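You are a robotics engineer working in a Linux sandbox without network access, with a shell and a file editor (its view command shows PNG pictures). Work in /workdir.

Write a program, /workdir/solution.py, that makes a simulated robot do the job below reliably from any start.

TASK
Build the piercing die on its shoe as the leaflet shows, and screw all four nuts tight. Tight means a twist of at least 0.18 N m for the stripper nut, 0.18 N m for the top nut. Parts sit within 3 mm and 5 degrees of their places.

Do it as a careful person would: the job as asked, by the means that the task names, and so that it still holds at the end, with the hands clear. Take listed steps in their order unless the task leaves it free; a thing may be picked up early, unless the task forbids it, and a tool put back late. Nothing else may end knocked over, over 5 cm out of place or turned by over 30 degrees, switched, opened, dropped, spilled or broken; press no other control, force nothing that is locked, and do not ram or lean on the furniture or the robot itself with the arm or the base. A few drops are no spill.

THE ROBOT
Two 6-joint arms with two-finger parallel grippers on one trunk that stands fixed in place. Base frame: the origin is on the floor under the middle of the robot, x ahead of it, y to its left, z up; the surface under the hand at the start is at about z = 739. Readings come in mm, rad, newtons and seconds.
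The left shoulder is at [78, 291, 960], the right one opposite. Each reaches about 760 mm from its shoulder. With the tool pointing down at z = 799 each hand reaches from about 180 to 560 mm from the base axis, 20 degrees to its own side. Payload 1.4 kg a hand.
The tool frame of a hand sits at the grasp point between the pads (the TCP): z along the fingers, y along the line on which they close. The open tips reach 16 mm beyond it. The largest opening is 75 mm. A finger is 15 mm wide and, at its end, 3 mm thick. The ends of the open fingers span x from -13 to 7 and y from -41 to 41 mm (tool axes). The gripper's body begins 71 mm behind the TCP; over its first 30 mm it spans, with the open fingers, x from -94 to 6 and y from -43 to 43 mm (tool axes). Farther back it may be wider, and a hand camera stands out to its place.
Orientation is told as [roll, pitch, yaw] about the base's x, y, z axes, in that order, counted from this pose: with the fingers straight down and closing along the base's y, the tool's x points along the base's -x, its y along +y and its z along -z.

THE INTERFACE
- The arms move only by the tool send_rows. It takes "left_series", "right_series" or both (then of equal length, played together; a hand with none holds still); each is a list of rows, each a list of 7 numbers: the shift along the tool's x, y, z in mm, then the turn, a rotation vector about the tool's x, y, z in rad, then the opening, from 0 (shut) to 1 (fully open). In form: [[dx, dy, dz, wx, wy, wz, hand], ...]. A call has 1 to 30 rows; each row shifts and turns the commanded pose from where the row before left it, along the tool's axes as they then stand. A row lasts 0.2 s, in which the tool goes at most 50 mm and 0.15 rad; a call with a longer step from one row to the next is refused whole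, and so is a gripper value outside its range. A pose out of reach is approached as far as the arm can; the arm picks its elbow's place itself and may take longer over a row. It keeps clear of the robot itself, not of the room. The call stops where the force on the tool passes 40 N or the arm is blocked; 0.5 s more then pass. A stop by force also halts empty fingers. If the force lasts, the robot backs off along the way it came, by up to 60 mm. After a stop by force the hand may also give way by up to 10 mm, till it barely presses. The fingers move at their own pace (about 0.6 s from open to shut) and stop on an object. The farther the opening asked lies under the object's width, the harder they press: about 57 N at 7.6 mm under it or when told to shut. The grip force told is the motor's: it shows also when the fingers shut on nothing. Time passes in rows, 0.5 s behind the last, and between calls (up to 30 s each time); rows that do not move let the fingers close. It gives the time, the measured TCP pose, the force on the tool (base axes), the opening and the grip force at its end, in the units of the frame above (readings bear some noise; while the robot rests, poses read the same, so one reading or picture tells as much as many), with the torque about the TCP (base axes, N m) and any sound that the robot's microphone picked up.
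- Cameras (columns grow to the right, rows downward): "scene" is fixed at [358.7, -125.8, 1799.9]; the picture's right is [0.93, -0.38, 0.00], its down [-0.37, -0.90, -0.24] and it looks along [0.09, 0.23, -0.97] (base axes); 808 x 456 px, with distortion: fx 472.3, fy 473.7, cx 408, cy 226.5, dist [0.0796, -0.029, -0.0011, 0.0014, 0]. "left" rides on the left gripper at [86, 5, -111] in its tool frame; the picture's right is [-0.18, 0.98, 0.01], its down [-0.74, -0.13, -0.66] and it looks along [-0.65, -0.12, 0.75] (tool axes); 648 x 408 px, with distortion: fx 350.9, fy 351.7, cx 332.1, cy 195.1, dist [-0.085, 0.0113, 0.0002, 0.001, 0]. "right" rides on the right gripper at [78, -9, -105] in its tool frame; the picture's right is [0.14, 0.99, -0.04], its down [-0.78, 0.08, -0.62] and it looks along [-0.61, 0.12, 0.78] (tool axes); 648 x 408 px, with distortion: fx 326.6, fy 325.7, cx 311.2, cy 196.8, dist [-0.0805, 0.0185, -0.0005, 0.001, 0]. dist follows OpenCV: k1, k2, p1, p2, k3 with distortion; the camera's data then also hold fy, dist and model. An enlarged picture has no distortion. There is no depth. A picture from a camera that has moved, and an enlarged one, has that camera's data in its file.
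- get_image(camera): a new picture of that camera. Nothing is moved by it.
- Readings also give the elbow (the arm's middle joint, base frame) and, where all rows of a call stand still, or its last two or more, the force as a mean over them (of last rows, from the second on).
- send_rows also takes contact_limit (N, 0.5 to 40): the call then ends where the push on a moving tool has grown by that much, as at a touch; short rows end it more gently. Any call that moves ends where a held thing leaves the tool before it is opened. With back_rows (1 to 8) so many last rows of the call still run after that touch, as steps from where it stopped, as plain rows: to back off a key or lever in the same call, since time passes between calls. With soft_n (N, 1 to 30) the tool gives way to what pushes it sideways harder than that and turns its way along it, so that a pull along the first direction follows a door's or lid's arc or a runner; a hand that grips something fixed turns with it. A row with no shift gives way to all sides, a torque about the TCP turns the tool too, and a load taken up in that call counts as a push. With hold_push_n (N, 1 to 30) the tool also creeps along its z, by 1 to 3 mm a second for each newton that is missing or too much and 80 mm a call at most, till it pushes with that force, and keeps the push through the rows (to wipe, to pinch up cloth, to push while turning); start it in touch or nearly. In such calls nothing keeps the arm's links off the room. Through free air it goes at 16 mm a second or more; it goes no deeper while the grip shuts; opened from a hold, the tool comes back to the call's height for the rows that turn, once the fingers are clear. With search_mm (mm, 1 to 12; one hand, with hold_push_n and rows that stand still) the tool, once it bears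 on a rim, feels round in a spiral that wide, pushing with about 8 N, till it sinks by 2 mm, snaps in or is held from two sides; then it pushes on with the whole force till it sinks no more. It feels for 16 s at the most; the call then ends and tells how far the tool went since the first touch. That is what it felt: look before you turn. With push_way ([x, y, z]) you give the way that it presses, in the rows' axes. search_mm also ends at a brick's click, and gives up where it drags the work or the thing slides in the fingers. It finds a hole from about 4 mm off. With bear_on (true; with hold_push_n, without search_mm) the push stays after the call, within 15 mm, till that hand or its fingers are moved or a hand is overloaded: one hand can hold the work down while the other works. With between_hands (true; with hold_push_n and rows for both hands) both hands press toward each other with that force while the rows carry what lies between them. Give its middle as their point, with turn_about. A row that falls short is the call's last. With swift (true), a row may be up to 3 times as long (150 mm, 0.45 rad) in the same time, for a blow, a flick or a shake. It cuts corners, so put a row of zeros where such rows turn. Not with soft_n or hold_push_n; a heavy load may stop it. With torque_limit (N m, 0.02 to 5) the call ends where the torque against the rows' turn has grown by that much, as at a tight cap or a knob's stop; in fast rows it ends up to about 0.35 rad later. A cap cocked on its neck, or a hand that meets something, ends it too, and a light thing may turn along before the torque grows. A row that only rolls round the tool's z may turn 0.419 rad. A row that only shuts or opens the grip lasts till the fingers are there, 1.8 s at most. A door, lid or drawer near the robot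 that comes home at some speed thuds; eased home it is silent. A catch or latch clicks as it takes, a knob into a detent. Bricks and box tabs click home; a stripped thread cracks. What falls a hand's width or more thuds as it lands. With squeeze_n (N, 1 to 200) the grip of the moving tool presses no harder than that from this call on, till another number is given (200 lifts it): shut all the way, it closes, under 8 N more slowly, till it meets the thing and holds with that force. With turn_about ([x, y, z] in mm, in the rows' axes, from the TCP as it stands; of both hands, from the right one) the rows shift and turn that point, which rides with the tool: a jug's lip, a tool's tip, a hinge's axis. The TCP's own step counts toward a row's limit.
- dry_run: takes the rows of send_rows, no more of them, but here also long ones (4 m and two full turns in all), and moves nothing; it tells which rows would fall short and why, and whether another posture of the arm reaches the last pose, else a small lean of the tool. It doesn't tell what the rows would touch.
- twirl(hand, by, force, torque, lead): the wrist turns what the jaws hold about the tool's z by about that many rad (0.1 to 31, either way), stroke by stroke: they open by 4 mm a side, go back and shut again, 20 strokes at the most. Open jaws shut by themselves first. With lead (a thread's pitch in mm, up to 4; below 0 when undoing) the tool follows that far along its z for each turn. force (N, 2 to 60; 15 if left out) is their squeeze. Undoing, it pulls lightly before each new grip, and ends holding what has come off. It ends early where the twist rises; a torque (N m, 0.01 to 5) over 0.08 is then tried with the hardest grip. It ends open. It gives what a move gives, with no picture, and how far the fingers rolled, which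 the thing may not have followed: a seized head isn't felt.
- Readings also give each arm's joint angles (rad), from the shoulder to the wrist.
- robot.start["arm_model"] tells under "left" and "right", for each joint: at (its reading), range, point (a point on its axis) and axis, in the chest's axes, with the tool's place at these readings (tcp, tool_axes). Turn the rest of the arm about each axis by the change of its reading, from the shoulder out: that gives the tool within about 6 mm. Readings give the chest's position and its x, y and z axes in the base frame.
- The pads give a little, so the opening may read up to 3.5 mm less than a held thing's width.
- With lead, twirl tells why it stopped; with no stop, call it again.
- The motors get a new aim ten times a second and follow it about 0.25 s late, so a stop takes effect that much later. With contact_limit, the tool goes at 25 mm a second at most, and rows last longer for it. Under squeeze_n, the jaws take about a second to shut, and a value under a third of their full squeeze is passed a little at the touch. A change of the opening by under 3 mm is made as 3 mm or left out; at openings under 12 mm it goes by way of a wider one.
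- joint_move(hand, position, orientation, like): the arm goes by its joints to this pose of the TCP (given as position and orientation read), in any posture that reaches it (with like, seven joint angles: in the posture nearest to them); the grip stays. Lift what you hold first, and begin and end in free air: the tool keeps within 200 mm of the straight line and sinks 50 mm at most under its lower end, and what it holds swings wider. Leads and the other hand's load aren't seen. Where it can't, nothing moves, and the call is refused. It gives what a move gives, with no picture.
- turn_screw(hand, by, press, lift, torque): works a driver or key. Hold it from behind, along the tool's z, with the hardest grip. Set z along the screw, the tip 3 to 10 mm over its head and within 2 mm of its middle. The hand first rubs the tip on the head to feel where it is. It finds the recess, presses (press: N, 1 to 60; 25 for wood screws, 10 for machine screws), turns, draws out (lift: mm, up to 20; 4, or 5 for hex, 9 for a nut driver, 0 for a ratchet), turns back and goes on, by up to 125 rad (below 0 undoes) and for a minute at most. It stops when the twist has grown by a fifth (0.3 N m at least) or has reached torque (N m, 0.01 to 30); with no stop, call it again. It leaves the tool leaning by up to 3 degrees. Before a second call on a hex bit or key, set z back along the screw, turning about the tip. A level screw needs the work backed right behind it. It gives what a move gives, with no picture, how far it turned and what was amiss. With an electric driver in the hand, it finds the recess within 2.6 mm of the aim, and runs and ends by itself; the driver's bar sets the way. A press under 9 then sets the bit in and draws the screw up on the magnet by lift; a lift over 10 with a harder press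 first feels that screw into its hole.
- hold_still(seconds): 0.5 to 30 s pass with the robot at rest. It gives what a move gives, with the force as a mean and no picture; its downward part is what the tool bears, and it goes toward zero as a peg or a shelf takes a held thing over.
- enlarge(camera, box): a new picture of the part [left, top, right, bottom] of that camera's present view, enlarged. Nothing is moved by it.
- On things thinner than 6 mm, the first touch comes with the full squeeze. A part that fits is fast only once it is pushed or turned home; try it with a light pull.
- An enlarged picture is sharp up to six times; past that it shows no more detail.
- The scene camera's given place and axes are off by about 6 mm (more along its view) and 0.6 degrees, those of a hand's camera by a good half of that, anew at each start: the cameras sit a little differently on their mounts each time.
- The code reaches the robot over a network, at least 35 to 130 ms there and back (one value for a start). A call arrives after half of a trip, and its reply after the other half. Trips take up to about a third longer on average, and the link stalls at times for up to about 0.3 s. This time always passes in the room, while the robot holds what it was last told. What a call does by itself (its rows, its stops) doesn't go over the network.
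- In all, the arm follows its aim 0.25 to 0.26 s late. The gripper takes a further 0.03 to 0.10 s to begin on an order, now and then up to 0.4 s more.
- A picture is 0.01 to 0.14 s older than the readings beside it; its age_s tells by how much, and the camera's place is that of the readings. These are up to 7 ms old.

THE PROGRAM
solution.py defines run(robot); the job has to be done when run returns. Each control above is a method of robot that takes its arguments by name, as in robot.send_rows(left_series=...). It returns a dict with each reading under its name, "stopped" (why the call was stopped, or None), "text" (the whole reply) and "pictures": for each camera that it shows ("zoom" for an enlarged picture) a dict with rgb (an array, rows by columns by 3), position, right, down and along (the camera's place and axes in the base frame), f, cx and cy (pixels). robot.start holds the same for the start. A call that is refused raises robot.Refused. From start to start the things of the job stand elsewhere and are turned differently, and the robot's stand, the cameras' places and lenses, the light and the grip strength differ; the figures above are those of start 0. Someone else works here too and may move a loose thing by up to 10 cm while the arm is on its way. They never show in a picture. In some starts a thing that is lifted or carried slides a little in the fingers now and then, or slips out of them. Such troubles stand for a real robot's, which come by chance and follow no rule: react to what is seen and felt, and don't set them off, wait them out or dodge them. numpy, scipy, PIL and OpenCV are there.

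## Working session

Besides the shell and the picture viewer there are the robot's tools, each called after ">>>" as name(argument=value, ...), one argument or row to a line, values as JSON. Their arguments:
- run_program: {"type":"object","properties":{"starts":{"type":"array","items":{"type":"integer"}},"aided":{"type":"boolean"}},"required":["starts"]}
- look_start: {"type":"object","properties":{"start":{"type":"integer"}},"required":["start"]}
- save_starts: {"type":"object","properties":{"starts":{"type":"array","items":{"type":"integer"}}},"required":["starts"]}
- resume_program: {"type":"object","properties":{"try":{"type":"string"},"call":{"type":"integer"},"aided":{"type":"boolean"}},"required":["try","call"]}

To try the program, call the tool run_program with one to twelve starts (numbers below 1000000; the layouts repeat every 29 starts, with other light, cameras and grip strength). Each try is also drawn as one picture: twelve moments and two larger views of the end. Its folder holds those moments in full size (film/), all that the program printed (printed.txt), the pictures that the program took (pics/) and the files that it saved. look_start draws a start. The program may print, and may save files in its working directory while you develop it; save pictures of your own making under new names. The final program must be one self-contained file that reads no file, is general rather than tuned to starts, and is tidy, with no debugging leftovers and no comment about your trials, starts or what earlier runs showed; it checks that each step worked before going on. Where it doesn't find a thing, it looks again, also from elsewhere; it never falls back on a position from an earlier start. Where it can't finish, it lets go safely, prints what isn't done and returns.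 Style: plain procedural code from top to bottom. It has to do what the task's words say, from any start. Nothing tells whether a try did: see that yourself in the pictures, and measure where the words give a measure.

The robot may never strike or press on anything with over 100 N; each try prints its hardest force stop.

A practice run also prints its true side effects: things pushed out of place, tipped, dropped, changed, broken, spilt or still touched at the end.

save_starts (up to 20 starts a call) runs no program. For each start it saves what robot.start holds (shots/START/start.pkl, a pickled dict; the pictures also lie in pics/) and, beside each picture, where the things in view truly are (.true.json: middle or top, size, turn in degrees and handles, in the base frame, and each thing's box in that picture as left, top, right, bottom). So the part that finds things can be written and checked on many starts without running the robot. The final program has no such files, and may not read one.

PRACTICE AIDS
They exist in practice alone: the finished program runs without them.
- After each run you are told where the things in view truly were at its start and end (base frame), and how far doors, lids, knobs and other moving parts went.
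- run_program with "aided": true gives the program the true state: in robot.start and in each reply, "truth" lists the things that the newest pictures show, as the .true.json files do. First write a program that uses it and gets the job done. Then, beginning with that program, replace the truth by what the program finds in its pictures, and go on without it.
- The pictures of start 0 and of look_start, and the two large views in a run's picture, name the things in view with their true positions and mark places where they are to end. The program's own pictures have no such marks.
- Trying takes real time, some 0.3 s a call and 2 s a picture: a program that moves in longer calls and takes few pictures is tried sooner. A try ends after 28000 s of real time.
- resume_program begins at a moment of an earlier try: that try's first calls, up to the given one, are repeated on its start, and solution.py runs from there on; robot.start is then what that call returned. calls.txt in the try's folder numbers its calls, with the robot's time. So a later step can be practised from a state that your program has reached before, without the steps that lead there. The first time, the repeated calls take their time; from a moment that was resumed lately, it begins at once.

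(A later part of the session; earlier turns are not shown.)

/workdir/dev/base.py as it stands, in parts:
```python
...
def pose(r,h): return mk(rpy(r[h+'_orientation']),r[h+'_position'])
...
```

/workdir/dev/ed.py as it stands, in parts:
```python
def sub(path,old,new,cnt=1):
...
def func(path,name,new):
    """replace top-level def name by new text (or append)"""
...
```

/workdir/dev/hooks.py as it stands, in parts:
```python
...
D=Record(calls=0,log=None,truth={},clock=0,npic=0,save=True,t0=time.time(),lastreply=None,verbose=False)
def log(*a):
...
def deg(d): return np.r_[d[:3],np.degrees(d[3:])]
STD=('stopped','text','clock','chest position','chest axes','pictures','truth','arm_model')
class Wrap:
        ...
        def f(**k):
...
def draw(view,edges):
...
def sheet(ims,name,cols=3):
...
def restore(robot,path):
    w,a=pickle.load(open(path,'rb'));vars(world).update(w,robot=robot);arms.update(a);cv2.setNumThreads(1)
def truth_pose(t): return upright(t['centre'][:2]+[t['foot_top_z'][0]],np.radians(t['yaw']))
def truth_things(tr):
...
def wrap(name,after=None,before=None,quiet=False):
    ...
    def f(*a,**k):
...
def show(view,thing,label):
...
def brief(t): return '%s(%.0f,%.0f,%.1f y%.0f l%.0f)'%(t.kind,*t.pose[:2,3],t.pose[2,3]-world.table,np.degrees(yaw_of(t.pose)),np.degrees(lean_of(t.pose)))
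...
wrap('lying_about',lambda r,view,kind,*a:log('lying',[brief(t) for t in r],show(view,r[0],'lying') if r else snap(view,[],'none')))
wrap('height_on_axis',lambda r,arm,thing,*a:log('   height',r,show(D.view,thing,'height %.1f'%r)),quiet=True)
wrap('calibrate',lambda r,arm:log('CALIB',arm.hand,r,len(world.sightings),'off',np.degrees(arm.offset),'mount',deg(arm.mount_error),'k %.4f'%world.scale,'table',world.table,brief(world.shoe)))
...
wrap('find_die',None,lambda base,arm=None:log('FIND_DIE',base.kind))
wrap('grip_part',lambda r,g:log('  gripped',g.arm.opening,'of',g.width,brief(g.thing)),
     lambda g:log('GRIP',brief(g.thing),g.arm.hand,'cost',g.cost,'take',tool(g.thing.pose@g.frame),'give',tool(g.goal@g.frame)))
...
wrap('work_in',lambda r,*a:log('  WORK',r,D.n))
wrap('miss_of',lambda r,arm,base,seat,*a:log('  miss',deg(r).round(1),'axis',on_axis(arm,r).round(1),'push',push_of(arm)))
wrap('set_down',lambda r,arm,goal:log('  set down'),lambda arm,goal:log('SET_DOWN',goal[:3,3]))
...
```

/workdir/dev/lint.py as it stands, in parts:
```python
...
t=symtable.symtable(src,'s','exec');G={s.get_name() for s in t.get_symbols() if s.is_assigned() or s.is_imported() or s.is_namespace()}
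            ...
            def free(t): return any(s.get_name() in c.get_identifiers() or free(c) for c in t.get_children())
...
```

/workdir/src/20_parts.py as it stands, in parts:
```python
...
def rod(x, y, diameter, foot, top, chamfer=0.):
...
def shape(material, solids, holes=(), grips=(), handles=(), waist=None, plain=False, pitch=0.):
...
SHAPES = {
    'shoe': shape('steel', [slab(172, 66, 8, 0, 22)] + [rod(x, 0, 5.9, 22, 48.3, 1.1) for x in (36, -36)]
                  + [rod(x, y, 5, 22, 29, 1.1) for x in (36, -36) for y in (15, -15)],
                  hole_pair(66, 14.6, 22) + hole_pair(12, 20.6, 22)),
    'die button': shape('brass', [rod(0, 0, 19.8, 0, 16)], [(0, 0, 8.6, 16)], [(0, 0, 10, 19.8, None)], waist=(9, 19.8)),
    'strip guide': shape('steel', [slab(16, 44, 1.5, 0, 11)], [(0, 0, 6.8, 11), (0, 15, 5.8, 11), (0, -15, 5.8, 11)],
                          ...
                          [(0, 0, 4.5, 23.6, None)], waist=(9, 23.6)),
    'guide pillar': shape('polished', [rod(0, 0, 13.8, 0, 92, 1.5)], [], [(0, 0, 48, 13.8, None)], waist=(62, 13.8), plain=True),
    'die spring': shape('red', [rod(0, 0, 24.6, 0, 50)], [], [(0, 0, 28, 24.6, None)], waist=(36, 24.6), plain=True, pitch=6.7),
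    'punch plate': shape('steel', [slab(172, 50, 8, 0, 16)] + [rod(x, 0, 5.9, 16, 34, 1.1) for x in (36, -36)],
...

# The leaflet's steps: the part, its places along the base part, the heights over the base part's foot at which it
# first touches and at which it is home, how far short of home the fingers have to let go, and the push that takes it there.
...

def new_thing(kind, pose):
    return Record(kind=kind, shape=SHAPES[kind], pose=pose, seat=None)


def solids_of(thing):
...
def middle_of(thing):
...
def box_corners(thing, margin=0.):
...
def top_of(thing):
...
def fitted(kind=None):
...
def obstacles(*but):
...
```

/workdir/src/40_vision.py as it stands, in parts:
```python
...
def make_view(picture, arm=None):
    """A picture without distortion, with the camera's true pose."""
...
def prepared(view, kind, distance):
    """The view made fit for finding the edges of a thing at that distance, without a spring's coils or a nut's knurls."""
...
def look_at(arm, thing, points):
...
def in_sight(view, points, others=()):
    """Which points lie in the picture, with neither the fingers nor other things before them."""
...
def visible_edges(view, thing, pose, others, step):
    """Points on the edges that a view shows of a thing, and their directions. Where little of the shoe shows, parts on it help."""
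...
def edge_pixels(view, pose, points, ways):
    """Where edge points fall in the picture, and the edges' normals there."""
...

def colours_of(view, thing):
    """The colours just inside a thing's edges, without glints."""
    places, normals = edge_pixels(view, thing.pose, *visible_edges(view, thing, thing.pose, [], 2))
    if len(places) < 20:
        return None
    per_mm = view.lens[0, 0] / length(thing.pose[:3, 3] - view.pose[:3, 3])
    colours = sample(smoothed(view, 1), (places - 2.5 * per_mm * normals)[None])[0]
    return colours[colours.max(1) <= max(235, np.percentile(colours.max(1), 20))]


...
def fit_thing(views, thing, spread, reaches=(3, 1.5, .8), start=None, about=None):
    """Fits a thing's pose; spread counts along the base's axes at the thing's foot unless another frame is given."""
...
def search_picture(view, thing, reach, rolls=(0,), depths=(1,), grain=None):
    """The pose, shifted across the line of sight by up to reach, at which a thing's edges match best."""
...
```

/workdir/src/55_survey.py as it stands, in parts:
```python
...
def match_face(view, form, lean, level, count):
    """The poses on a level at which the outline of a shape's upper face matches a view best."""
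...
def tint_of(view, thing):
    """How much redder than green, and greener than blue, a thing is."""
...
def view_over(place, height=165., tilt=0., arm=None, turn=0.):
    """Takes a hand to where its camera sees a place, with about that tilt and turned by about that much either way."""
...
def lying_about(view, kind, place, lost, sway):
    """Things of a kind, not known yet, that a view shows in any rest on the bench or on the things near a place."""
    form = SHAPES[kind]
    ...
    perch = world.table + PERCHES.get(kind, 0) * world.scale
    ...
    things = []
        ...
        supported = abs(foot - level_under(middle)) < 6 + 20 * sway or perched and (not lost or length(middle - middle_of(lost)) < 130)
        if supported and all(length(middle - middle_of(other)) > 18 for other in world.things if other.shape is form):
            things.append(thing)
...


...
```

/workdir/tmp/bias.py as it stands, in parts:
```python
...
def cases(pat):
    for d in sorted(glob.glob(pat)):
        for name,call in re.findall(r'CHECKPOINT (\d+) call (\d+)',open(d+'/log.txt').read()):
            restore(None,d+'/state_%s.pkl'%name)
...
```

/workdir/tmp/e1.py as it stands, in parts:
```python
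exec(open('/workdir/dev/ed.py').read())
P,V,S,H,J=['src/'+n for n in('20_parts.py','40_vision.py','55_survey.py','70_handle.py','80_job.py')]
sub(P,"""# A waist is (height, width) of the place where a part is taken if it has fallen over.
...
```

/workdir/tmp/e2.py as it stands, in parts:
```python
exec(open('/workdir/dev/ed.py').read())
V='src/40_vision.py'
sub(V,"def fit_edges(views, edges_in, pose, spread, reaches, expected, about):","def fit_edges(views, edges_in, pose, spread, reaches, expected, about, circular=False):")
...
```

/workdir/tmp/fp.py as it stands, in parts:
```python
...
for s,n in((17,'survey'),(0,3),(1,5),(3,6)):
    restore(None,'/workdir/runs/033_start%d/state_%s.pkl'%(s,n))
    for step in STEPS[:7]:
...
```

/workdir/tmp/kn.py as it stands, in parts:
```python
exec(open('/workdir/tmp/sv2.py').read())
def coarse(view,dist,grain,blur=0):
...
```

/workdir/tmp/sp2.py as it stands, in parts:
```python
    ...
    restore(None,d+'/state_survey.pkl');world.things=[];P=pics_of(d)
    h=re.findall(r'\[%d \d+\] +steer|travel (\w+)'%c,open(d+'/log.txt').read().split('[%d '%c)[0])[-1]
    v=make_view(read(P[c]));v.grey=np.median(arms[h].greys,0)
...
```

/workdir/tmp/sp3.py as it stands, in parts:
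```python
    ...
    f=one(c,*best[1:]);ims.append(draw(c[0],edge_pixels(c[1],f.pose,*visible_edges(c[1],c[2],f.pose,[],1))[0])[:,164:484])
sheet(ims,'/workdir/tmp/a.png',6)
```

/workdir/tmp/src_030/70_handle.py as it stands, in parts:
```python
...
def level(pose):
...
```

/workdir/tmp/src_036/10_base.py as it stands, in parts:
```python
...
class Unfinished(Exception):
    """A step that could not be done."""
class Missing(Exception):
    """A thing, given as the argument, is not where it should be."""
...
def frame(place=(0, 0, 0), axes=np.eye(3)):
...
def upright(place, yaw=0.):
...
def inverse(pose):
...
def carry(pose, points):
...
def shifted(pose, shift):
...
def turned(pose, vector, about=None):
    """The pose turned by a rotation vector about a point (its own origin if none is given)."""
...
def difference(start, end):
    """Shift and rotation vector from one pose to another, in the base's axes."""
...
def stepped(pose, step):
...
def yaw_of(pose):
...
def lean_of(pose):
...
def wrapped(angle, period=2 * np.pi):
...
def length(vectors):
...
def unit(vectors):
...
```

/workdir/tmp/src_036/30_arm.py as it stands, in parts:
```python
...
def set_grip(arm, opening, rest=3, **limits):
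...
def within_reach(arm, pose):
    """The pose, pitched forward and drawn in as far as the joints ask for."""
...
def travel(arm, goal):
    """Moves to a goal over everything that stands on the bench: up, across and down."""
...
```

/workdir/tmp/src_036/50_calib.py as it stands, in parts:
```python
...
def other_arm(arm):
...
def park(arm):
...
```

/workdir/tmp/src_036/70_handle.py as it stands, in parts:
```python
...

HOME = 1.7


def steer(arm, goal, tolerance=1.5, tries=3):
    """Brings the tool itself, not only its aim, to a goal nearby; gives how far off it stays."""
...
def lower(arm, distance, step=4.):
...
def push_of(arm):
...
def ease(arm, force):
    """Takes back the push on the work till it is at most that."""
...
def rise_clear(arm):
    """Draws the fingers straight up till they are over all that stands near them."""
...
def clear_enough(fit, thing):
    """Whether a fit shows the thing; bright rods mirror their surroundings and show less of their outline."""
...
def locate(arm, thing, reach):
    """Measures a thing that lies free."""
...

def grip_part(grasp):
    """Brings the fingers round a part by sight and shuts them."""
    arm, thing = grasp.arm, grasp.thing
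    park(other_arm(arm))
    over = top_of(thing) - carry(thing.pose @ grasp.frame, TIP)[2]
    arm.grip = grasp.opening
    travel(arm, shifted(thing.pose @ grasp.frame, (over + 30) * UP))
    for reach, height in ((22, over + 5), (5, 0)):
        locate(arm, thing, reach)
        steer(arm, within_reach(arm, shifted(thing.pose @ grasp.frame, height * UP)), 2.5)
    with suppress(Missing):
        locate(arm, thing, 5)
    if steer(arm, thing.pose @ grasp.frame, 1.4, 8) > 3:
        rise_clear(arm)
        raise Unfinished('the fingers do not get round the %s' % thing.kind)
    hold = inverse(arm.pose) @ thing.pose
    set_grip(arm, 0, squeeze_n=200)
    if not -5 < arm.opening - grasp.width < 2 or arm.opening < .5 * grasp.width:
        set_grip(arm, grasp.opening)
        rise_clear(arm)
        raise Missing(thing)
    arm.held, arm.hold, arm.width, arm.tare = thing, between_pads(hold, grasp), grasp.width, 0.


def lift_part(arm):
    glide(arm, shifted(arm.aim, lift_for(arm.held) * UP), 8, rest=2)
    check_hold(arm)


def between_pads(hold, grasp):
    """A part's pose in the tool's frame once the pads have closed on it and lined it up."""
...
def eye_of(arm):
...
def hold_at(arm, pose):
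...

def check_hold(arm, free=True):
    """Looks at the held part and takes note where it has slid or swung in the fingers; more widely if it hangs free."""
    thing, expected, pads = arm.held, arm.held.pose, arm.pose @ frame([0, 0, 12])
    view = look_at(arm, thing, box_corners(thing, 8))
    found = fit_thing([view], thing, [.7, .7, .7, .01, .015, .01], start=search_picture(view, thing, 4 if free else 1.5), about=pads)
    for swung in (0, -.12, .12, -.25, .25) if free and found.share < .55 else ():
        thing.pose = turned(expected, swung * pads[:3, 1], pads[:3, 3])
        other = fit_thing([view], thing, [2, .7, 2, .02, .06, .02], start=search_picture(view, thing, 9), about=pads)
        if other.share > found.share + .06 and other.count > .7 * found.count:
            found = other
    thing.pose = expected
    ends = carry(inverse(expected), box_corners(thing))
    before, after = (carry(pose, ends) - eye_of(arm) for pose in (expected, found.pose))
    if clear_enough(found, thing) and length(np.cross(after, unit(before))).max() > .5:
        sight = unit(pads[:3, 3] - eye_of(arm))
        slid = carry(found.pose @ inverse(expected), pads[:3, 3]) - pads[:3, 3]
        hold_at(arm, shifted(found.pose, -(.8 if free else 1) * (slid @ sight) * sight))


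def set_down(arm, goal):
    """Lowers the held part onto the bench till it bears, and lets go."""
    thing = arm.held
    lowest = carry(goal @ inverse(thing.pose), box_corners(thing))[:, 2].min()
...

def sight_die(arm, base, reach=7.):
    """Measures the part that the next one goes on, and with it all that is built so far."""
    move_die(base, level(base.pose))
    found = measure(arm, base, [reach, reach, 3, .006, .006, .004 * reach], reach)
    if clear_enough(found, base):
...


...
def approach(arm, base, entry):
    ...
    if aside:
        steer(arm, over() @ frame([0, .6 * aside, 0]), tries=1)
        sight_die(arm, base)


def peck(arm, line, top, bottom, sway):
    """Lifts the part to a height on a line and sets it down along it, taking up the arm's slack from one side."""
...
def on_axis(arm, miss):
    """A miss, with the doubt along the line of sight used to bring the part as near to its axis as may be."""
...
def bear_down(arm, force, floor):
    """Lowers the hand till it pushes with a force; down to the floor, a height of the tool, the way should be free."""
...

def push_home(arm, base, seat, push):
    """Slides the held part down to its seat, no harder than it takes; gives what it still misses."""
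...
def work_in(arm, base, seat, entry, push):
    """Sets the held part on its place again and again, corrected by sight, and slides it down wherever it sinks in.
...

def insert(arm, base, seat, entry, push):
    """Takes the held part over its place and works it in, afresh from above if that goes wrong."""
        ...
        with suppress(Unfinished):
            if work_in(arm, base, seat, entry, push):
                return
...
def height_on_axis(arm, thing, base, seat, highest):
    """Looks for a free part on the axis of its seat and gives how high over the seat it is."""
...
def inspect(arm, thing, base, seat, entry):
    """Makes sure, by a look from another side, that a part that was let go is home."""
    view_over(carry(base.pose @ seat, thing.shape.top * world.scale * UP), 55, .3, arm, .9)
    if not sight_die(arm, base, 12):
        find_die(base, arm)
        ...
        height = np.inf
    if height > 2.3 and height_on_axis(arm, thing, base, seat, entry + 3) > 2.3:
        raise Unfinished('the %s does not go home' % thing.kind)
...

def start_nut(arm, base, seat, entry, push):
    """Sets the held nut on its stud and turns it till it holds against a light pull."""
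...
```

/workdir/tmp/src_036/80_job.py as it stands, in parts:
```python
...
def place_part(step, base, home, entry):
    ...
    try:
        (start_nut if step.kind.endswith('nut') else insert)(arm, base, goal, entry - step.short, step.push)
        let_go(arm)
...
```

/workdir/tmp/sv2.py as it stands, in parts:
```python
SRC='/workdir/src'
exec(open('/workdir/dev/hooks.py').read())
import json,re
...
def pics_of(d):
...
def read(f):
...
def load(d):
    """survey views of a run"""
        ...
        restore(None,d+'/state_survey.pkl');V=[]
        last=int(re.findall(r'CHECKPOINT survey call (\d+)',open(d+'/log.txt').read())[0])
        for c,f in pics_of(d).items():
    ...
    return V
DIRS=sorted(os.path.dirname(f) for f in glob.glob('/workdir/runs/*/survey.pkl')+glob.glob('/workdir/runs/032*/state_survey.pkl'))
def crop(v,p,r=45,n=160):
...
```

```bash
cd /workdir && cat > tmp/e3.py <<'E'
exec(open('/workdir/dev/ed.py').read())
P,V,S,H,J=['src/'+n for n in('20_parts.py','40_vision.py','55_survey.py','70_handle.py','80_job.py')]
sub(P,"[rod(0, 0, 24.6, 0, 50)], [], [(0, 0, 28, 24.6, None)], waist=(36, 24.6), plain=True, pitch=6.7),","[rod(0, 0, 23.8, 0, 50)], [], [(0, 0, 28, 24.6, None)], waist=(36, 24.6), plain=True, pitch=4.4),")
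s=open('/workdir/'+P).read();i=s.index("# The leaflet's steps");j=s.index('\n\ndef new_thing')
open('/workdir/'+P,'w').write(s[:i]+'''# The leaflet's steps: the part, its places along the base part, the heights over the base part's foot at which it first
# touches and at which it is home, how far short of home the fingers have to let go, from how much higher it goes home
# all the same, and the push that takes it there.
Step = namedtuple('Step', 'kind places base entry home short slack push')
STEPS = [Step('die button', (12, -12), 'shoe', 22, 14, 2.5, 1.7, 28),
         Step('strip guide', (36, -36), 'shoe', 48.3, 22, 0, 1.7, 10),
         Step('stripper plate', (0,), 'shoe', 48.3, 33, 0, 1.7, 10),
         Step('stripper nut', (36, -36), 'shoe', 48.3, 41, 0, 0, 6),
         Step('guide pillar', (66, -66), 'shoe', 22, 4, 0, 11.5, 10),
         Step('die spring', (66, -66), 'shoe', 96, 22, 0, 8, 8),
         Step('punch plate', (0,), 'shoe', 96, 72, 0, 3, 10),
         Step('headed punch', (12, -12), 'punch plate', 16, -38, 3.5, 1.7, 8),
         Step('backing plate', (0,), 'punch plate', 34, 16, 0, 1.7, 10),
         Step('top nut', (36, -36), 'punch plate', 34, 26.5, 0, 0, 6)]
'''+s[j:])
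sub(H,"HOME = 1.7\n\n\n","")
func(H,'grip_part','''def grip_part(grasp):
    """Brings the fingers round a part by sight and shuts them; if that fails, they are drawn up open."""
    arm, thing = grasp.arm, grasp.thing
    park(other_arm(arm))
    over = top_of(thing) - carry(thing.pose @ grasp.frame, TIP)[2]
    arm.grip = grasp.opening
    travel(arm, shifted(thing.pose @ grasp.frame, (over + 30) * UP))
    try:
        for reach, height in ((22, over + 5), (5, 0)):
            locate(arm, thing, reach)
            steer(arm, within_reach(arm, shifted(thing.pose @ grasp.frame, height * UP)), 2.5)
        with suppress(Missing):
            locate(arm, thing, 5)
        if steer(arm, thing.pose @ grasp.frame, 1.4, 8) > 3:
            raise Unfinished('the fingers do not get round the %s' % thing.kind)
        hold = inverse(arm.pose) @ thing.pose
        set_grip(arm, 0, squeeze_n=200)
        if not -5 < arm.opening - grasp.width < 2 or arm.opening < .5 * grasp.width:
            raise Missing(thing)
    except (Missing, Unfinished):
        set_grip(arm, grasp.opening)
        rise_clear(arm)
        raise
    arm.held, arm.hold, arm.width, arm.tare = thing, between_pads(hold, grasp), grasp.width, 0.
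''')
func(H,'check_hold','''def check_hold(arm, free=True):
    """Looks at the held part and takes note where it has slid or swung in the fingers; more widely if it hangs free."""
    thing, expected, pads = arm.held, arm.held.pose, arm.pose @ frame([0, 0, 12])
    sliding = free and thing.shape.plain and lean_of(expected) < .5     # a long rod can slide far along its axis
    corners = box_corners(thing, 8)
    view = look_at(arm, thing, np.vstack([corners, corners - 25 * sliding * UP]))
    about = level(pads) if sliding else pads
    found = fit_thing([view], thing, [.7, .7, .7 + 3 * sliding, .01, .015, .01], start=search_picture(view, thing, 4 if free else 1.5), about=about)
    slides = [(slid, 0) for slid in (-7, 7, 14, 21, 28, 35) if sliding]
    for slid, swung in slides + [(0, swung) for swung in (0, -.12, .12, -.25, .25) if free and found.share < .55]:
        thing.pose = turned(expected @ frame(-slid * UP), swung * pads[:3, 1], pads[:3, 3])
        spread = [.7, .7, 4, .01, .03, .01] if slid else [2, .7, 2, .02, .06, .02]
        other = fit_thing([view], thing, spread, start=search_picture(view, thing, 4 if slid else 9), about=about)
        if other.share > found.share + .06 and other.count > .7 * found.count:
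            found = other
    thing.pose = expected
    if clear_enough(found, thing) and edge_shift(view, thing, found.pose) > .4:
        sight = unit(pads[:3, 3] - eye_of(arm))
        doubtful = sight * [1, 1, not sliding]
        slid = carry(found.pose @ inverse(expected), pads[:3, 3]) - pads[:3, 3]
        hold_at(arm, shifted(found.pose, -(.8 if free else 1) * (slid @ doubtful) / (sight @ doubtful) * sight))
''')
sub(V,"def colours_of(",'''def edge_shift(view, thing, pose):
    """How far, in mm, the edges that a view shows of a thing would move if it had another pose."""
    edges = visible_edges(view, thing, thing.pose, obstacles(thing), 2)
    (before, normals), (after, _) = edge_pixels(view, thing.pose, *edges), edge_pixels(view, pose, *edges)
    return abs(((after - before) * normals).sum(1)).max(initial=0) * length(middle_of(thing) - view.pose[:3, 3]) / view.lens[0, 0]


def colours_of(''')
sub(H,"[reach, reach, 3, .006, .006, .004 * reach]","[reach, reach, 3, sway, sway, .004 * reach]")
sub(H,"def sight_die(arm, base, reach=7.):","def sight_die(arm, base, reach=7., sway=.006):")
sub(H,"""        steer(arm, over() @ frame([0, .6 * aside, 0]), tries=1)
""","""        peck(arm, stepped(over() @ frame([0, .75 * aside, 0]), difference(arm.pose, arm.aim)), 4, -3, 3)
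""")
func(H,'miss_of','''def hides_die(thing):
    return thing.shape.radius > 60


def miss_of(arm, base, seat, free=False):
    """The move that would take the held part to its seat, by sight; by the last sight of the die if the part hides it."""
    if not (hides_die(arm.held) or sight_die(arm, base)):
        ease(arm, 6)
        if not sight_die(arm, base, 18, .02):
            raise Unfinished('the %s is out of sight' % base.kind)
    check_hold(arm, free)
    return difference(arm.held.pose, base.pose @ seat)
''')
func(H,'push_home','''def push_home(arm, base, seat, step):
    """Slides the held part down to its seat, no harder than it takes; gives what it still misses."""
    for force in sorted({min(step.push, limit) for limit in (10, 18, 28)}):
        if push_of(arm) < force - 3 or force == step.push:
            bear_down(arm, force, (base.pose @ seat @ inverse(arm.hold))[2, 3])
            ease(arm, 22)
            miss = miss_of(arm, base, seat)
            if -on_axis(arm, miss)[2] < step.slack:
                break
    return miss
''')
func(H,'work_in','''def work_in(arm, base, seat, entry, step):
    """Sets the held part on its place again and again, corrected by sight and ever more widely, and slides it down
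    wherever it sinks in. A nut is only set on the middle of its stud. Tells whether it worked.
    """
    thing, nut, touch = arm.held, step.kind.endswith('nut'), min(step.push, 10)
    line = stepped(base.pose @ seat @ inverse(arm.hold), difference(arm.pose, arm.aim))
    miss = difference(thing.pose, base.pose @ seat)
    if -miss[2] > entry + 4:
        peck(arm, line, entry + 16, entry + 7, 3)
        arm.tare = arm.force[2]
        miss = miss_of(arm, base, seat, True)
        line = shifted(line, (miss[2] + entry + 7) * UP)
    ledge = -miss[2] if -miss[2] < entry - 6 else entry
    depth, stalls = touch / 2, 0
    for attempt in range(12 if hides_die(thing) else 20):
        inside = ledge < entry
        gain = max(.4, 1 / (1 + attempt / 2), 1 - 2.5 / (length(miss[:2]) + .1))
        turn = gain * miss[3:] * [.5, .5, 0 if thing.shape.circular else 1]
        shift = gain * miss[:3] * [1, 1, 0] / max(1, inside * length(miss[:2]) / 2)
        line = shifted(turned(line, turn, carry(line, arm.hold[:3, 3])), shift)
        way = np.array([np.cos(2.4 * attempt), np.sin(2.4 * attempt), 0])
        scatter = (not inside and not nut) * .6 * np.sqrt(max(attempt - 2, 0)) * way
        rocked = turned(line, inside * .012 * (attempt % 3) * way, carry(line, arm.hold[:3, 3]) + (entry - ledge) * UP)
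        peck(arm, shifted(rocked, scatter), ledge + (5 if inside else 8), ledge - depth, 0 if inside else 3)
        depth += np.clip((touch - push_of(arm)) / 3, -2, 2)
        if push_of(arm) < touch - 3.5:
            lower(arm, 3)
        miss = miss_of(arm, base, seat)
        aside, height = length(on_axis(arm, miss)[:2]), -on_axis(arm, miss)[2]
        sunk = entry - max(height, -miss[2])
        if aside > 6:
            break
        if nut and length(miss[:2]) < 1.2 and push_of(arm) > 3 and abs(miss[2] + entry) < 2.5:
            return True
        if not nut and (sunk > 4 or aside < 2 and (inside or sunk > 1.7)):
            miss = push_home(arm, base, seat, step)
            height = -on_axis(arm, miss)[2]
            if height < step.slack + min(.25 * stalls, 1.5):
                return True
            ledge, stalls = height if height < entry - 6 else entry, stalls + 1
        sight = thing.pose[:3, 3] - eye_of(arm)
        slide = miss[:3] - on_axis(arm, miss) if ledge < entry else (push_of(arm) > 2.5) * (miss[2] + entry - .3) * sight / sight[2]
        slide *= (not hides_die(thing)) / max(1, length(slide) / 4)
        hold_at(arm, shifted(thing.pose, .5 * slide))
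        miss[:3] += scatter - .75 * slide
    return False
''')
sub(H,"def insert(arm, base, seat, entry, push):","def insert(arm, base, seat, entry, step):")
sub(H,"if work_in(arm, base, seat, entry, push):","if work_in(arm, base, seat, entry, step):")
sub(H,"def start_nut(arm, base, seat, entry, push):","def start_nut(arm, base, seat, entry, step):")
sub(H,"        insert(arm, base, seat, entry, push)","        insert(arm, base, seat, entry, step)")
sub(J,"entry - step.short, step.push)","entry - step.short, step)")
sub(H,"""    view_over(carry(base.pose @ seat, thing.shape.top * world.scale * UP), 55, .3, arm, .9)
""","""    top = carry(base.pose @ seat, thing.shape.top * world.scale * UP)
    place = (top + carry(base.pose, [.4 * seat[0, 3], 0, solids_of(base)[0, 6]])) / 2
    view_over(place, 55 + top[2] - place[2], .3, arm, .9)
""")
sub(S,"""        if supported and all(length""","""        hidden_part = len(visible_edges(view, thing, thing.pose, world.things, 3)[0]) < .4 * len(visible_edges(view, thing, thing.pose, [], 3)[0])
        if supported and not hidden_part and all(length""")
sub('dev/hooks.py',"'truth','arm_model')","'truth','arm_model','stops so far')")
sub('dev/hooks.py',"wrap('miss_of',lambda r,arm,base,seat,*a:log('  miss',deg(r).round(1),'axis',on_axis(arm,r).round(1),'push',push_of(arm)))",
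"""def true_err(thing):
    tr=D.truth if isinstance(D.truth,list) else sum(D.truth.values(),[])
    b=fitted('punch plate') or [world.shoe];b=b[0]
    s=[t for t in tr if t['name']==b.kind.replace('shoe','die shoe')];c=[t for t in tr if t['name']==thing.kind]
    if not s or not c: return ''
    c=min(c,key=lambda t:length(t['centre']-middle_of(thing)));p=truth_pose(s[0]);p=upright(p[:3,3],yaw_of(b.pose)+wrapped(yaw_of(p)-yaw_of(b.pose),np.pi))
    e=middle_of(thing)-carry(b.pose@inverse(p),c['centre'])
    return 'ERR %s tilt %s'%(e.round(1),c.get('tilt')) if length(e)<40 else ''
wrap('miss_of',lambda r,arm,base,seat,*a:log('  miss',deg(r).round(1),'axis',on_axis(arm,r).round(1),'push',push_of(arm),true_err(arm.held)))""")
sub('dev/hooks.py',"log('   height',r,show(D.view,thing,'height %.1f'%r))","log('   height',r,show(D.view,thing,'height %.1f'%r),true_err(thing))")
sub('dev/hooks.py',"arms.update(a);cv2.setNumThreads(1)","arms.update(a);cv2.setNumThreads(1)\n    for t in world.things: t.shape=SHAPES.get(t.kind,SHAPES['stripper nut'])")
E
python3 tmp/e3.py && python3 dev/lint.py | grep -E "undefined|unused gl"; grep -m2 "stops so far" runs/036_start2/log.txt | cut -c1-300
cat > tmp/ins.py <<'E'
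exec(open('/workdir/tmp/sv2.py').read())
R={};ims=[]
for d in sorted(glob.glob('/workdir/runs/'+sys.argv[1])):
    P=pics_of(d)
    for n,c in re.findall(r'CHECKPOINT (\d+) call (\d+)',open(d+'/log.txt').read()):
        restore(None,d+'/state_%s.pkl'%n);txt=open(d+'/log.txt').read().split('CHECKPOINT %s '%n)[0]
        kind,place=re.findall(r'DONE (.*) (-?\d+) wall',txt)[-1];h=re.findall(r'travel (\w+)',txt)[-1];old=float(re.findall(r'height ([-\d.]+)',txt)[-1])
        st=[s for s in STEPS if s.kind==kind][0];base=fitted(st.base)[0];t=min(fitted(kind),key=lambda t:abs((inverse(base.seat)@t.seat)[0,3]-float(place)))
        if int(c) not in P: continue
        v=make_view(read(P[int(c)]),arms[h]);look=lambda arm,p:v
        try: r=height_on_axis(arms[h],t,base,inverse(base.seat)@t.seat,9)
        except Missing: r=np.nan
        R.setdefault(kind,[]).append((old,r))
        if kind in sys.argv[2:] and not abs(r)<1.2: print(d,n,c,kind,old,r);ims.append(cv2.resize(draw(v,edge_pixels(v,t.pose,*visible_edges(v,t,t.pose,obstacles(t),1.5))[0]),(486,306)))
for k,r in R.items(): print(k);print(np.array(r).T.round(1))
if ims: sheet(ims[:12],'/workdir/tmp/a.png',4)
E
python3 tmp/ins.py '036*' 'guide pillar' 'die spring'
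```

```text
unused globals {'run', '_'}
[489 628]   ! send_rows stopped in row 4 (left hand): the force on the tool passed its limit at 41 N (the readings are from after the stop); the commanded pose is now the measured one {'stops so far': '1, the hardest at 41 N', 'stopped in row 4 (left hand)': 'the force on the tool passed its limit a
[490 630]   ! send_rows None {'stops so far': '1, the hardest at 41 N'}
/workdir/runs/036_start10 5 328 guide pillar 0.38 1.3040560674961625
/workdir/runs/036_start10 6 427 guide pillar 0.18 1.334091765040057
/workdir/runs/036_start10 7 473 die spring -2.39 -3.3659869126406647
/workdir/runs/036_start11 7 556 die spring -0.24 2.8493704840543614
/workdir/runs/036_start13 5 295 guide pillar -0.42 2.082207955746867
/workdir/runs/036_start13 7 388 die spring 1.38 1.7749523367144775
/workdir/runs/036_start14 5 237 guide pillar 0.41 1.4396100956621467
/workdir/runs/036_start14 6 268 guide pillar 0.39 1.2536848322750984
/workdir/runs/036_start14 8 405 die spring 0.13 -1.5566399132953848
/workdir/runs/036_start15 5 273 guide pillar 0.62 1.5726337760061142
/workdir/runs/036_start15 6 311 guide pillar 0.07 2.3015155965911163
/workdir/runs/036_start17 5 313 guide pillar 0.62 1.4095112016037774
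/workdir/runs/036_start17 6 349 guide pillar 2.28 2.0936682436222327
/workdir/runs/036_start17 7 477 die spring 1.69 1.6498515170441124
/workdir/runs/036_start19 5 340 guide pillar 1.36 1.3557036115711298
/workdir/runs/036_start19 6 372 guide pillar 1.31 1.3088918538352345
/workdir/runs/036_start2 7 594 die spring 0.64 -1.519557295493314
/workdir/runs/036_start4 7 365 die spring -1.59 -2.621064732144305
/workdir/runs/036_start4 8 474 die spring -2.17 2.2815396162899333
/workdir/runs/036_start7 5 273 guide pillar 0.57 2.07846252090269
/workdir/runs/036_start7 8 534 die spring 0.01 -1.839621805314664
strip guide
[[ 0.2 -0.  -0.4 -1.   0.2 -0.2  0.2  0.1 -0.3 -0.1  0.3  0.1  0.1 -0.2 -0.3  0.  -0.   0.3 -0.1  0.1  0.1  0.2 -0.4]
 [ 0.4  0.1 -0.3 -0.9  0.2 -0.1  0.3  0.1 -0.3 -0.1  0.3  0.2  0.2 -0.2 -0.2  0.2  0.   0.3 -0.   0.1  0.1  0.3 -0.4]]
stripper plate
[[-0.2  0.1 -1.5  0.3  0.3 -0.4 -0.3  0.1  0.5  0.7  0.3]
 [-0.2  0.1 -1.5  0.3  0.3 -0.4 -0.3  0.2  0.4  0.7  0.3]]
guide pillar
[[ 0.4  0.2  1.8  1.  -0.4  0.3  0.4  0.4  0.6  0.1  0.6  2.3  1.4  1.3  0.3  2.1  0.6  0.5  0.6  1.   1.1]
 [ 1.3  1.3 -0.3  0.6  2.1  0.1  1.4  1.3  1.6  2.3  1.4  2.1  1.4  1.3  0.8 -0.3  1.2  0.   2.1  0.9 -0. ]]
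die spring
[[-2.4 -0.2  1.4  0.2  0.1 -2.1  1.7  0.6 -1.6 -2.2 -1.5  0. ]
 [-3.4  2.8  1.8  1.2 -1.6  0.6  1.6 -1.5 -2.6  2.3  0.7 -1.8]]
```

View /workdir/tmp/a.png

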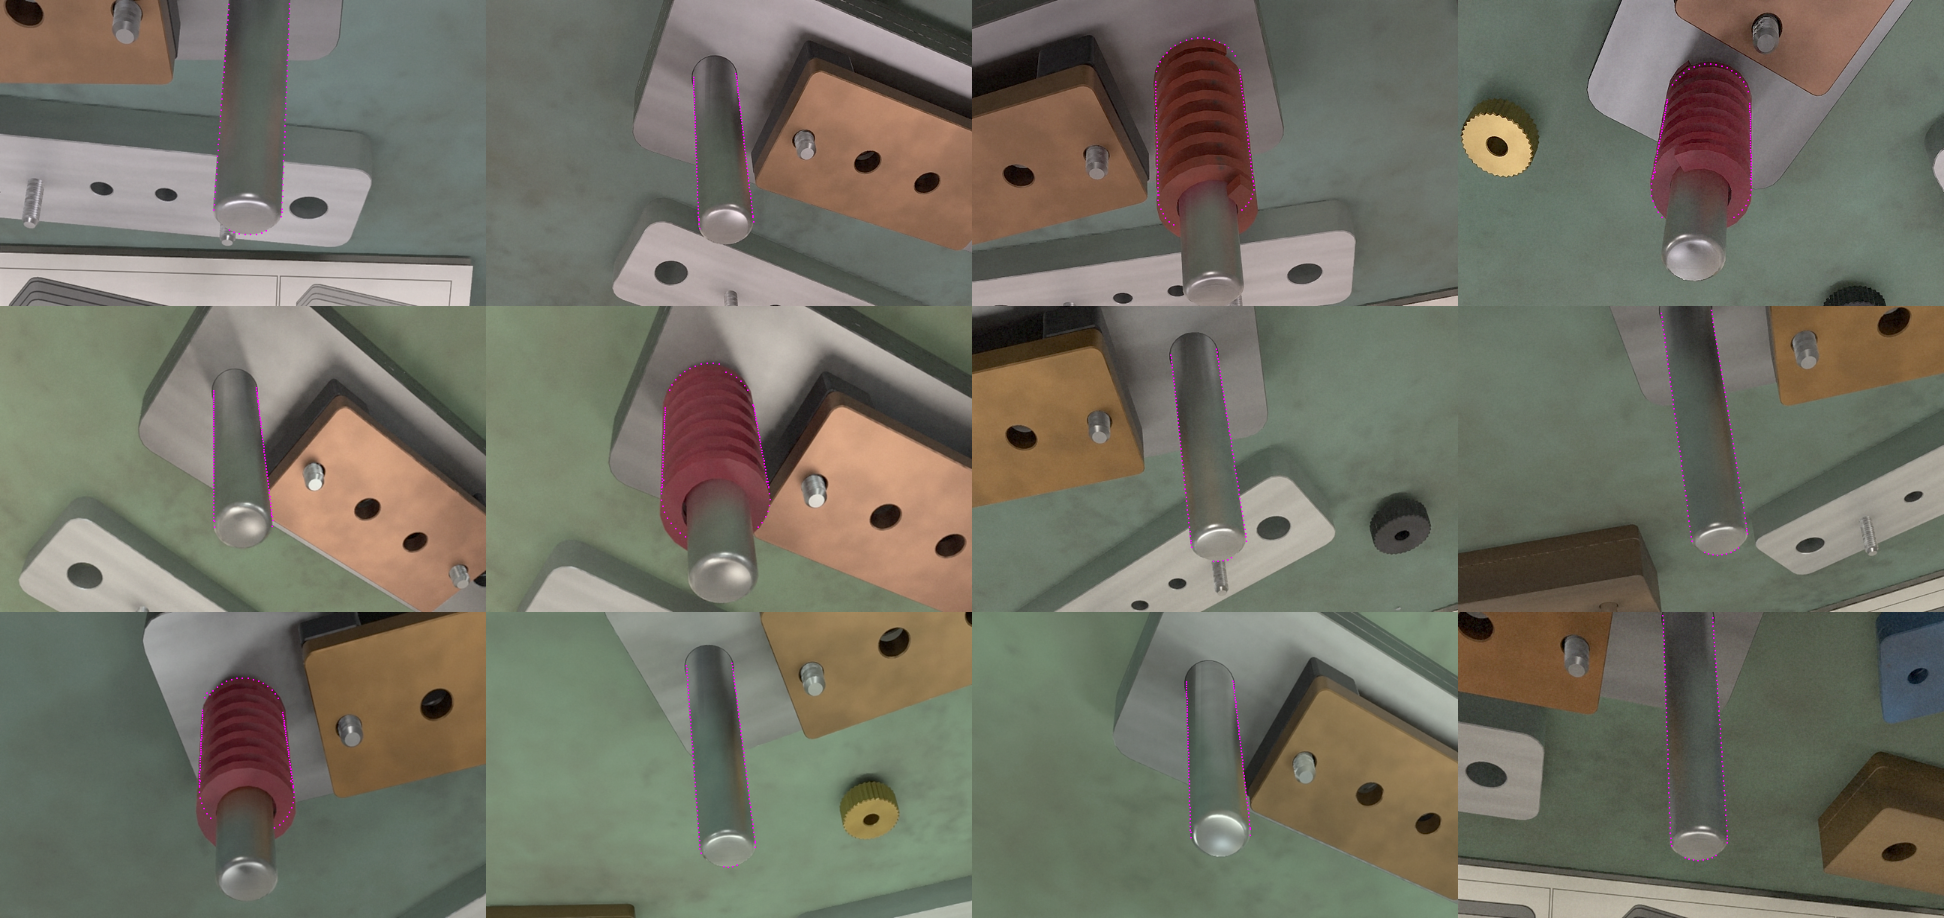

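```bash
cd /workdir && cat > tmp/e4.py <<'E'
exec(open('/workdir/dev/ed.py').read())
P,V,S,H,J=['src/'+n for n in('20_parts.py','40_vision.py','55_survey.py','70_handle.py','80_job.py')]
sub(P,"rod(0, 0, 13.8, 0, 92, 1.5)","rod(0, 0, 13.8, 0, 92.2, .8)")
sub(H,"""    if height > 2.3 and height_on_axis(arm, thing, base, seat, entry + 3) > 2.3:""","""    limit = 2.4 + thing.shape.pitch
    if height > limit and height_on_axis(arm, thing, base, seat, entry + 3) > limit:""")
E
python3 tmp/e4.py; python3 tmp/ins.py '036*' | grep -A2 pillar; grep -E "cand strip guide|SURVEY|TRUTH" runs/036_start6/log.txt | cut -c1-400 | head -5
cat > tmp/g6.py <<'E'
exec(open('/workdir/tmp/sv2.py').read())
V=load('/workdir/runs/036_start6');p=np.array([459,369,world.table+5]);ims=[]
world.things=[world.shoe]
for i,v in enumerate(V):
    if in_sight(v,p[None])[0]:
        ims.append(crop(v,p,50,240));form=SHAPES['strip guide']
        for n,pose in enumerate(match_face(v,form,0,world.table,30)):
            if length(pose[:2,3]-p[:2])<25:
                t=new_thing('strip guide',pose);f=fit_thing([v],t,[4,4,.3,.01,.01,.06],(4,2,1));print(i,n,brief(t),tint_of(v,t).round(3).tolist(),f.share,f.count)
sheet(ims,'/workdir/tmp/a.png',6)
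E
python3 tmp/g6.py
```

```text
guide pillar
[[ 0.4  0.2  1.8  1.  -0.4  0.3  0.4  0.4  0.6  0.1  0.6  2.3  1.4  1.3  0.3  2.1  0.6  0.5  0.6  1.   1.1]
 [ 0.5  0.5  1.   1.8  1.4 -0.4  0.7  0.7  0.8 -0.1  0.6  1.5  1.3  0.2  0.   1.2  1.6  1.9 -0.3 -0.9  1.3]]
[103 165] cand strip guide (342,119,0.0 y94 l1) w25 s1.000
[137 237] cand strip guide (342,119,-0.0 y94 l1) w47 s1.000
[137 237] SURVEY ['shoe(449,8,0.0 y-91 l0)', 'die button(370,-292,-0.0 y-0 l0)', 'stripper nut(383,16,-0.0 y-0 l0)', 'punch plate(558,51,-0.0 y105 l0)', 'stripper nut(320,-205,-0.0 y-0 l0)', 'die button(260,-216,-0.0 y0 l0)', 'stand(262,-53,0.0 y80 l0)', 'stripper plate(262,-53,15.1 y80 l0)', 'top nut(400,-156,-0.0 y-0 l0)', 'backing plate(433,217,-0.0 y126 l0)', 'headed punch(569,-166,7.6 y91 l0)
[172 275] TRUTH strip guide [([459.0, 369.0, 742.0], 0), ([447.0, 50.0, 763.0], 0)]
[183 306] cand strip guide (447,38,22.7 y90 l1) w13 s1.000
13 0 strip guide(461,366,0.0 y135 l0) [-0.035, 0.042] 0.6368755838524545 144
13 1 strip guide(471,377,0.0 y141 l0) [-0.039, 0.045] 0.28851565031929227 153
13 2 strip guide(453,355,0.0 y141 l0) [-0.036, 0.043] 0.3509906257193743 111
14 0 strip guide(460,364,0.0 y135 l0) [-0.038, 0.047] 0.7718584132738938 155
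14 1 strip guide(450,355,0.0 y135 l0) [-0.045, 0.058] 0.38456876029255993 154
14 2 strip guide(470,375,0.0 y141 l0) [-0.047, 0.056] 0.3947590960892792 155
15 0 strip guide(458,363,0.0 y135 l0) [-0.042, 0.05] 0.6780442881555031 155
15 1 strip guide(449,353,0.0 y135 l0) [-0.05, 0.068] 0.3709047093725243 155
15 2 strip guide(469,373,0.0 y135 l0) [-0.05, 0.064] 0.35970846424264113 155
15 16 strip guide(450,370,0.0 y135 l0) [-0.078, 0.09] 0.18401988343532583 155
29 0 strip guide(461,365,0.0 y141 l0) [-0.035, 0.044] 0.7665160952999237 154
29 1 strip guide(453,354,0.0 y141 l0) [-0.04, 0.049] 0.36587091256943954 154
29 2 strip guide(471,376,0.0 y141 l0) [-0.038, 0.047] 0.3602624393936209 155
30 0 strip guide(460,362,0.0 y135 l0) [-0.041, 0.052] 0.7762265520794908 155
30 2 strip guide(451,353,0.0 y135 l0) [-0.048, 0.06] 0.39277575236390794 155
30 3 strip guide(470,373,0.0 y135 l0) [-0.047, 0.062] 0.3775909968964247 155
31 0 strip guide(461,362,0.0 y135 l0) [-0.044, 0.053] 0.7172459904877374 155
31 1 strip guide(451,351,0.0 y141 l0) [-0.059, 0.074] 0.37483100215954224 156
31 2 strip guide(471,373,0.0 y135 l0) [-0.049, 0.061] 0.36126074916454287 155
31 23 strip guide(451,367,0.0 y141 l0) [-0.081, 0.086] 0.1862521603240947 155
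```

View /workdir/tmp/a.png

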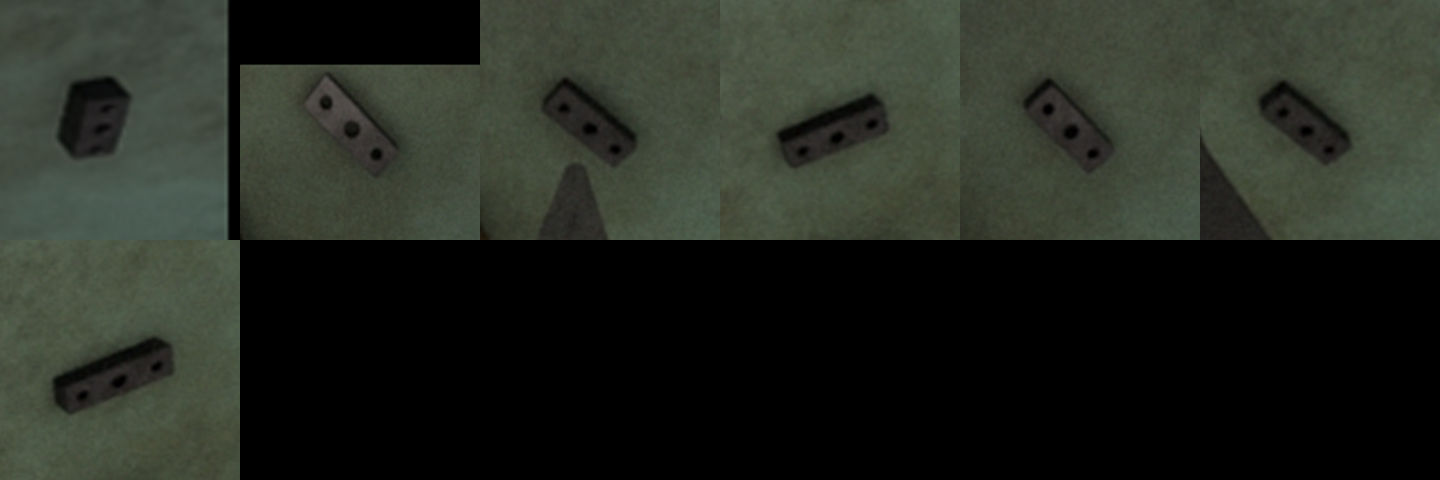

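```bash
cd /workdir && cat > tmp/ti.py <<'E'
exec(open('/workdir/tmp/sv2.py').read())
T={}
for d in sorted(glob.glob('/workdir/runs/03[36]_*')):
    if not os.path.exists(d+'/state_survey.pkl'): continue
    V=load(d);L={}
    for t in world.things:
        if t.kind in('stand','stranger'): continue
        for v in V:
            m=middle_of(t)
            if length(m-v.pose[:3,3])<1.6*(v.pose[2,3]-world.table) and in_sight(v,box_corners(t)).all():
                u=new_thing(t.kind,t.pose);W=world.things;world.things=[]
                f=fit_thing([prepared(v,t.kind,300)],u,[4,4,.3,.01,.01,.06],(5,2,1));u.pose=f.pose;world.things=W
                if f.share>.5: L.setdefault((t.kind,v.hand),[]).append(tint_of(v,u))
    for (k,h),x in L.items(): T.setdefault(k,[]).append(np.median(x,0))
    print(d[-11:],[np.array(arms[h].greys[1:]).round(2).tolist() for h in HANDS] if d.endswith('t6') else [np.median(arms[h].greys,0) for h in HANDS])
np.set_printoptions(precision=3)
for k,x in T.items(): x=np.array(x);print(k,len(x),TINTS[SHAPES[k].material],'\n   rg',np.percentile(x[:,0],[0,5,50,95,100]),'gb',np.percentile(x[:,1],[0,5,50,95,100]))
E
python3 tmp/ti.py
```

```text
/033_start0 [array([1.04, 1.  , 0.96]), array([1.03, 1.  , 0.97])]
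/033_start1 [array([1.  , 1.03, 0.97]), array([1.  , 1.02, 0.97])]
033_start12 [array([1.01, 0.98, 1.01]), array([0.99, 0.99, 1.02])]
033_start17 [array([1.05, 1.  , 0.95]), array([1.04, 1.01, 0.95])]
033_start19 [array([1.03, 0.99, 0.99]), array([1.06, 0.98, 0.96])]
/033_start3 [array([0.97, 1.02, 1.  ]), array([0.99, 1.02, 0.98])]
/033_start5 [array([1.04, 0.98, 0.98]), array([1.07, 0.97, 0.95])]
/033_start9 [array([1.02, 1.  , 0.98]), array([0.97, 1.01, 1.02])]
036_start10 [array([1.01, 0.97, 1.01]), array([1.06, 0.96, 0.97])]
036_start11 [array([1.03, 0.98, 0.99]), array([1.02, 0.99, 0.99])]
036_start13 [array([1.05, 1.  , 0.95]), array([1.06, 1.  , 0.94])]
036_start14 [array([1.03, 1.01, 0.96]), array([1.  , 1.01, 0.99])]
036_start15 [array([0.99, 1.05, 0.97]), array([0.99, 1.05, 0.96])]
036_start17 [array([1.05, 1.  , 0.94]), array([1.04, 1.01, 0.95])]
036_start19 [array([1.03, 0.99, 0.98]), array([1.06, 0.99, 0.96])]
/036_start2 [array([1.05, 1.  , 0.95]), array([1.08, 0.98, 0.93])]
/036_start4 [array([0.99, 0.99, 1.02]), array([1.02, 0.98, 1.  ])]
/036_start6 [[[1.090000033378601, 0.9200000166893005, 0.9900000095367432], [1.0800000429153442, 0.9200000166893005, 1.0], [1.0800000429153442, 0.9200000166893005, 0.9900000095367432], [1.0800000429153442, 0.9200000166893005, 1.0], [1.0800000429153442, 0.9200000166893005, 1.0], [1.0800000429153442, 0.9200000166893005, 1.0], [1.090000033378601, 0.9200000166893005, 0.9900000095367432], [1.100000023841858, 0.9200000166893005, 0.9800000190734863], [1.100000023841858, 0.9200000166893005, 0.9900000095367432], [1.090000033378601, 0.9200000166893005, 0.9900000095367432], [1.090000033378601, 0.9200000166893005, 1.0], [1.0800000429153442, 0.9200000166893005, 1.0], [1.090000033378601, 0.9200000166893005, 0.9900000095367432]], [[1.0800000429153442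, 0.9399999976158142, 0.9900000095367432], [1.0700000524520874, 0.9399999976158142, 0.9900000095367432], [1.0800000429153442, 0.9399999976158142, 0.9800000190734863], [1.0700000524520874, 0.9399999976158142, 1.0], [1.0800000429153442, 0.9399999976158142, 0.9900000095367432], [1.0800000429153442, 0.9399999976158142, 0.9800000190734863], [1.0800000429153442, 0.9399999976158142, 0.9900000095367432], [1.0800000429153442, 0.9399999976158142, 0.9800000190734863], [1.0700000524520874, 0.9399999976158142, 1.0], [1.0800000429153442, 0.9399999976158142, 0.9900000095367432], [1.0700000524520874, 0.9399999976158142, 0.9900000095367432], [1.0700000524520874, 0.9300000071525574, 0.9900000095367432], [1.0700000524520874, 0.9399999976158142, 0.9900000095367432]]]
/036_start7 [array([0.98, 1.01, 1.01]), array([1.02, 1.01, 0.97])]
/036_start8 [array([0.99, 1.01, 1.  ]), array([0.98, 1.  , 1.02])]
shoe 27 ((-0.04, -0.05), (0.045, 0.04)) 
   rg [-0.038 -0.028 -0.002  0.02   0.028] gb [-0.036 -0.023  0.001  0.034  0.048]
die button 34 ((-0.01, 0.11), (0.17, 0.4)) 
   rg [0.005 0.016 0.061 0.117 0.119] gb [0.132 0.147 0.21  0.263 0.268]
stripper nut 38 ((-0.01, 0.11), (0.17, 0.4)) 
   rg [-0.013 -0.     0.056  0.106  0.114] gb [0.114 0.128 0.169 0.219 0.259]
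punch plate 31 ((-0.04, -0.05), (0.045, 0.04)) 
   rg [-0.039 -0.031 -0.001  0.021  0.029] gb [-0.031 -0.018  0.007  0.035  0.053]
stripper plate 26 ((0.08, 0.05), (0.25, 0.2)) 
   rg [0.083 0.084 0.111 0.144 0.15 ] gb [0.062 0.073 0.104 0.167 0.168]
rack 34 ((0.015, 0.025), (0.12, 0.125)) 
   rg [0.004 0.016 0.043 0.078 0.089] gb [0.041 0.045 0.069 0.105 0.118]
die spring 32 ((0.11, -0.05), (0.6, 0.1)) 
   rg [0.164 0.171 0.271 0.312 0.335] gb [-0.037 -0.024  0.009  0.067  0.079]
top nut 33 ((-0.04, -0.05), (0.045, 0.04)) 
   rg [-0.047 -0.034 -0.004  0.013  0.026] gb [-0.041 -0.026 -0.002  0.019  0.043]
strip guide 36 ((-0.04, -0.05), (0.045, 0.04)) 
   rg [-0.039 -0.034 -0.005  0.015  0.026] gb [-0.036 -0.025  0.001  0.024  0.045]
backing plate 19 ((-0.15, -0.2), (0, -0.03)) 
   rg [-0.088 -0.084 -0.053 -0.024 -0.016] gb [-0.104 -0.096 -0.058 -0.018 -0.007]
guide pillar 19 ((-0.09, -0.05), (0.1, 0.1)) 
   rg [-0.016 -0.016  0.01   0.048  0.065] gb [0.02  0.022 0.043 0.104 0.106]
headed punch 21 ((-0.09, -0.05), (0.1, 0.1)) 
   rg [-0.018 -0.018  0.015  0.035  0.037] gb [0.01  0.027 0.059 0.073 0.089]
```

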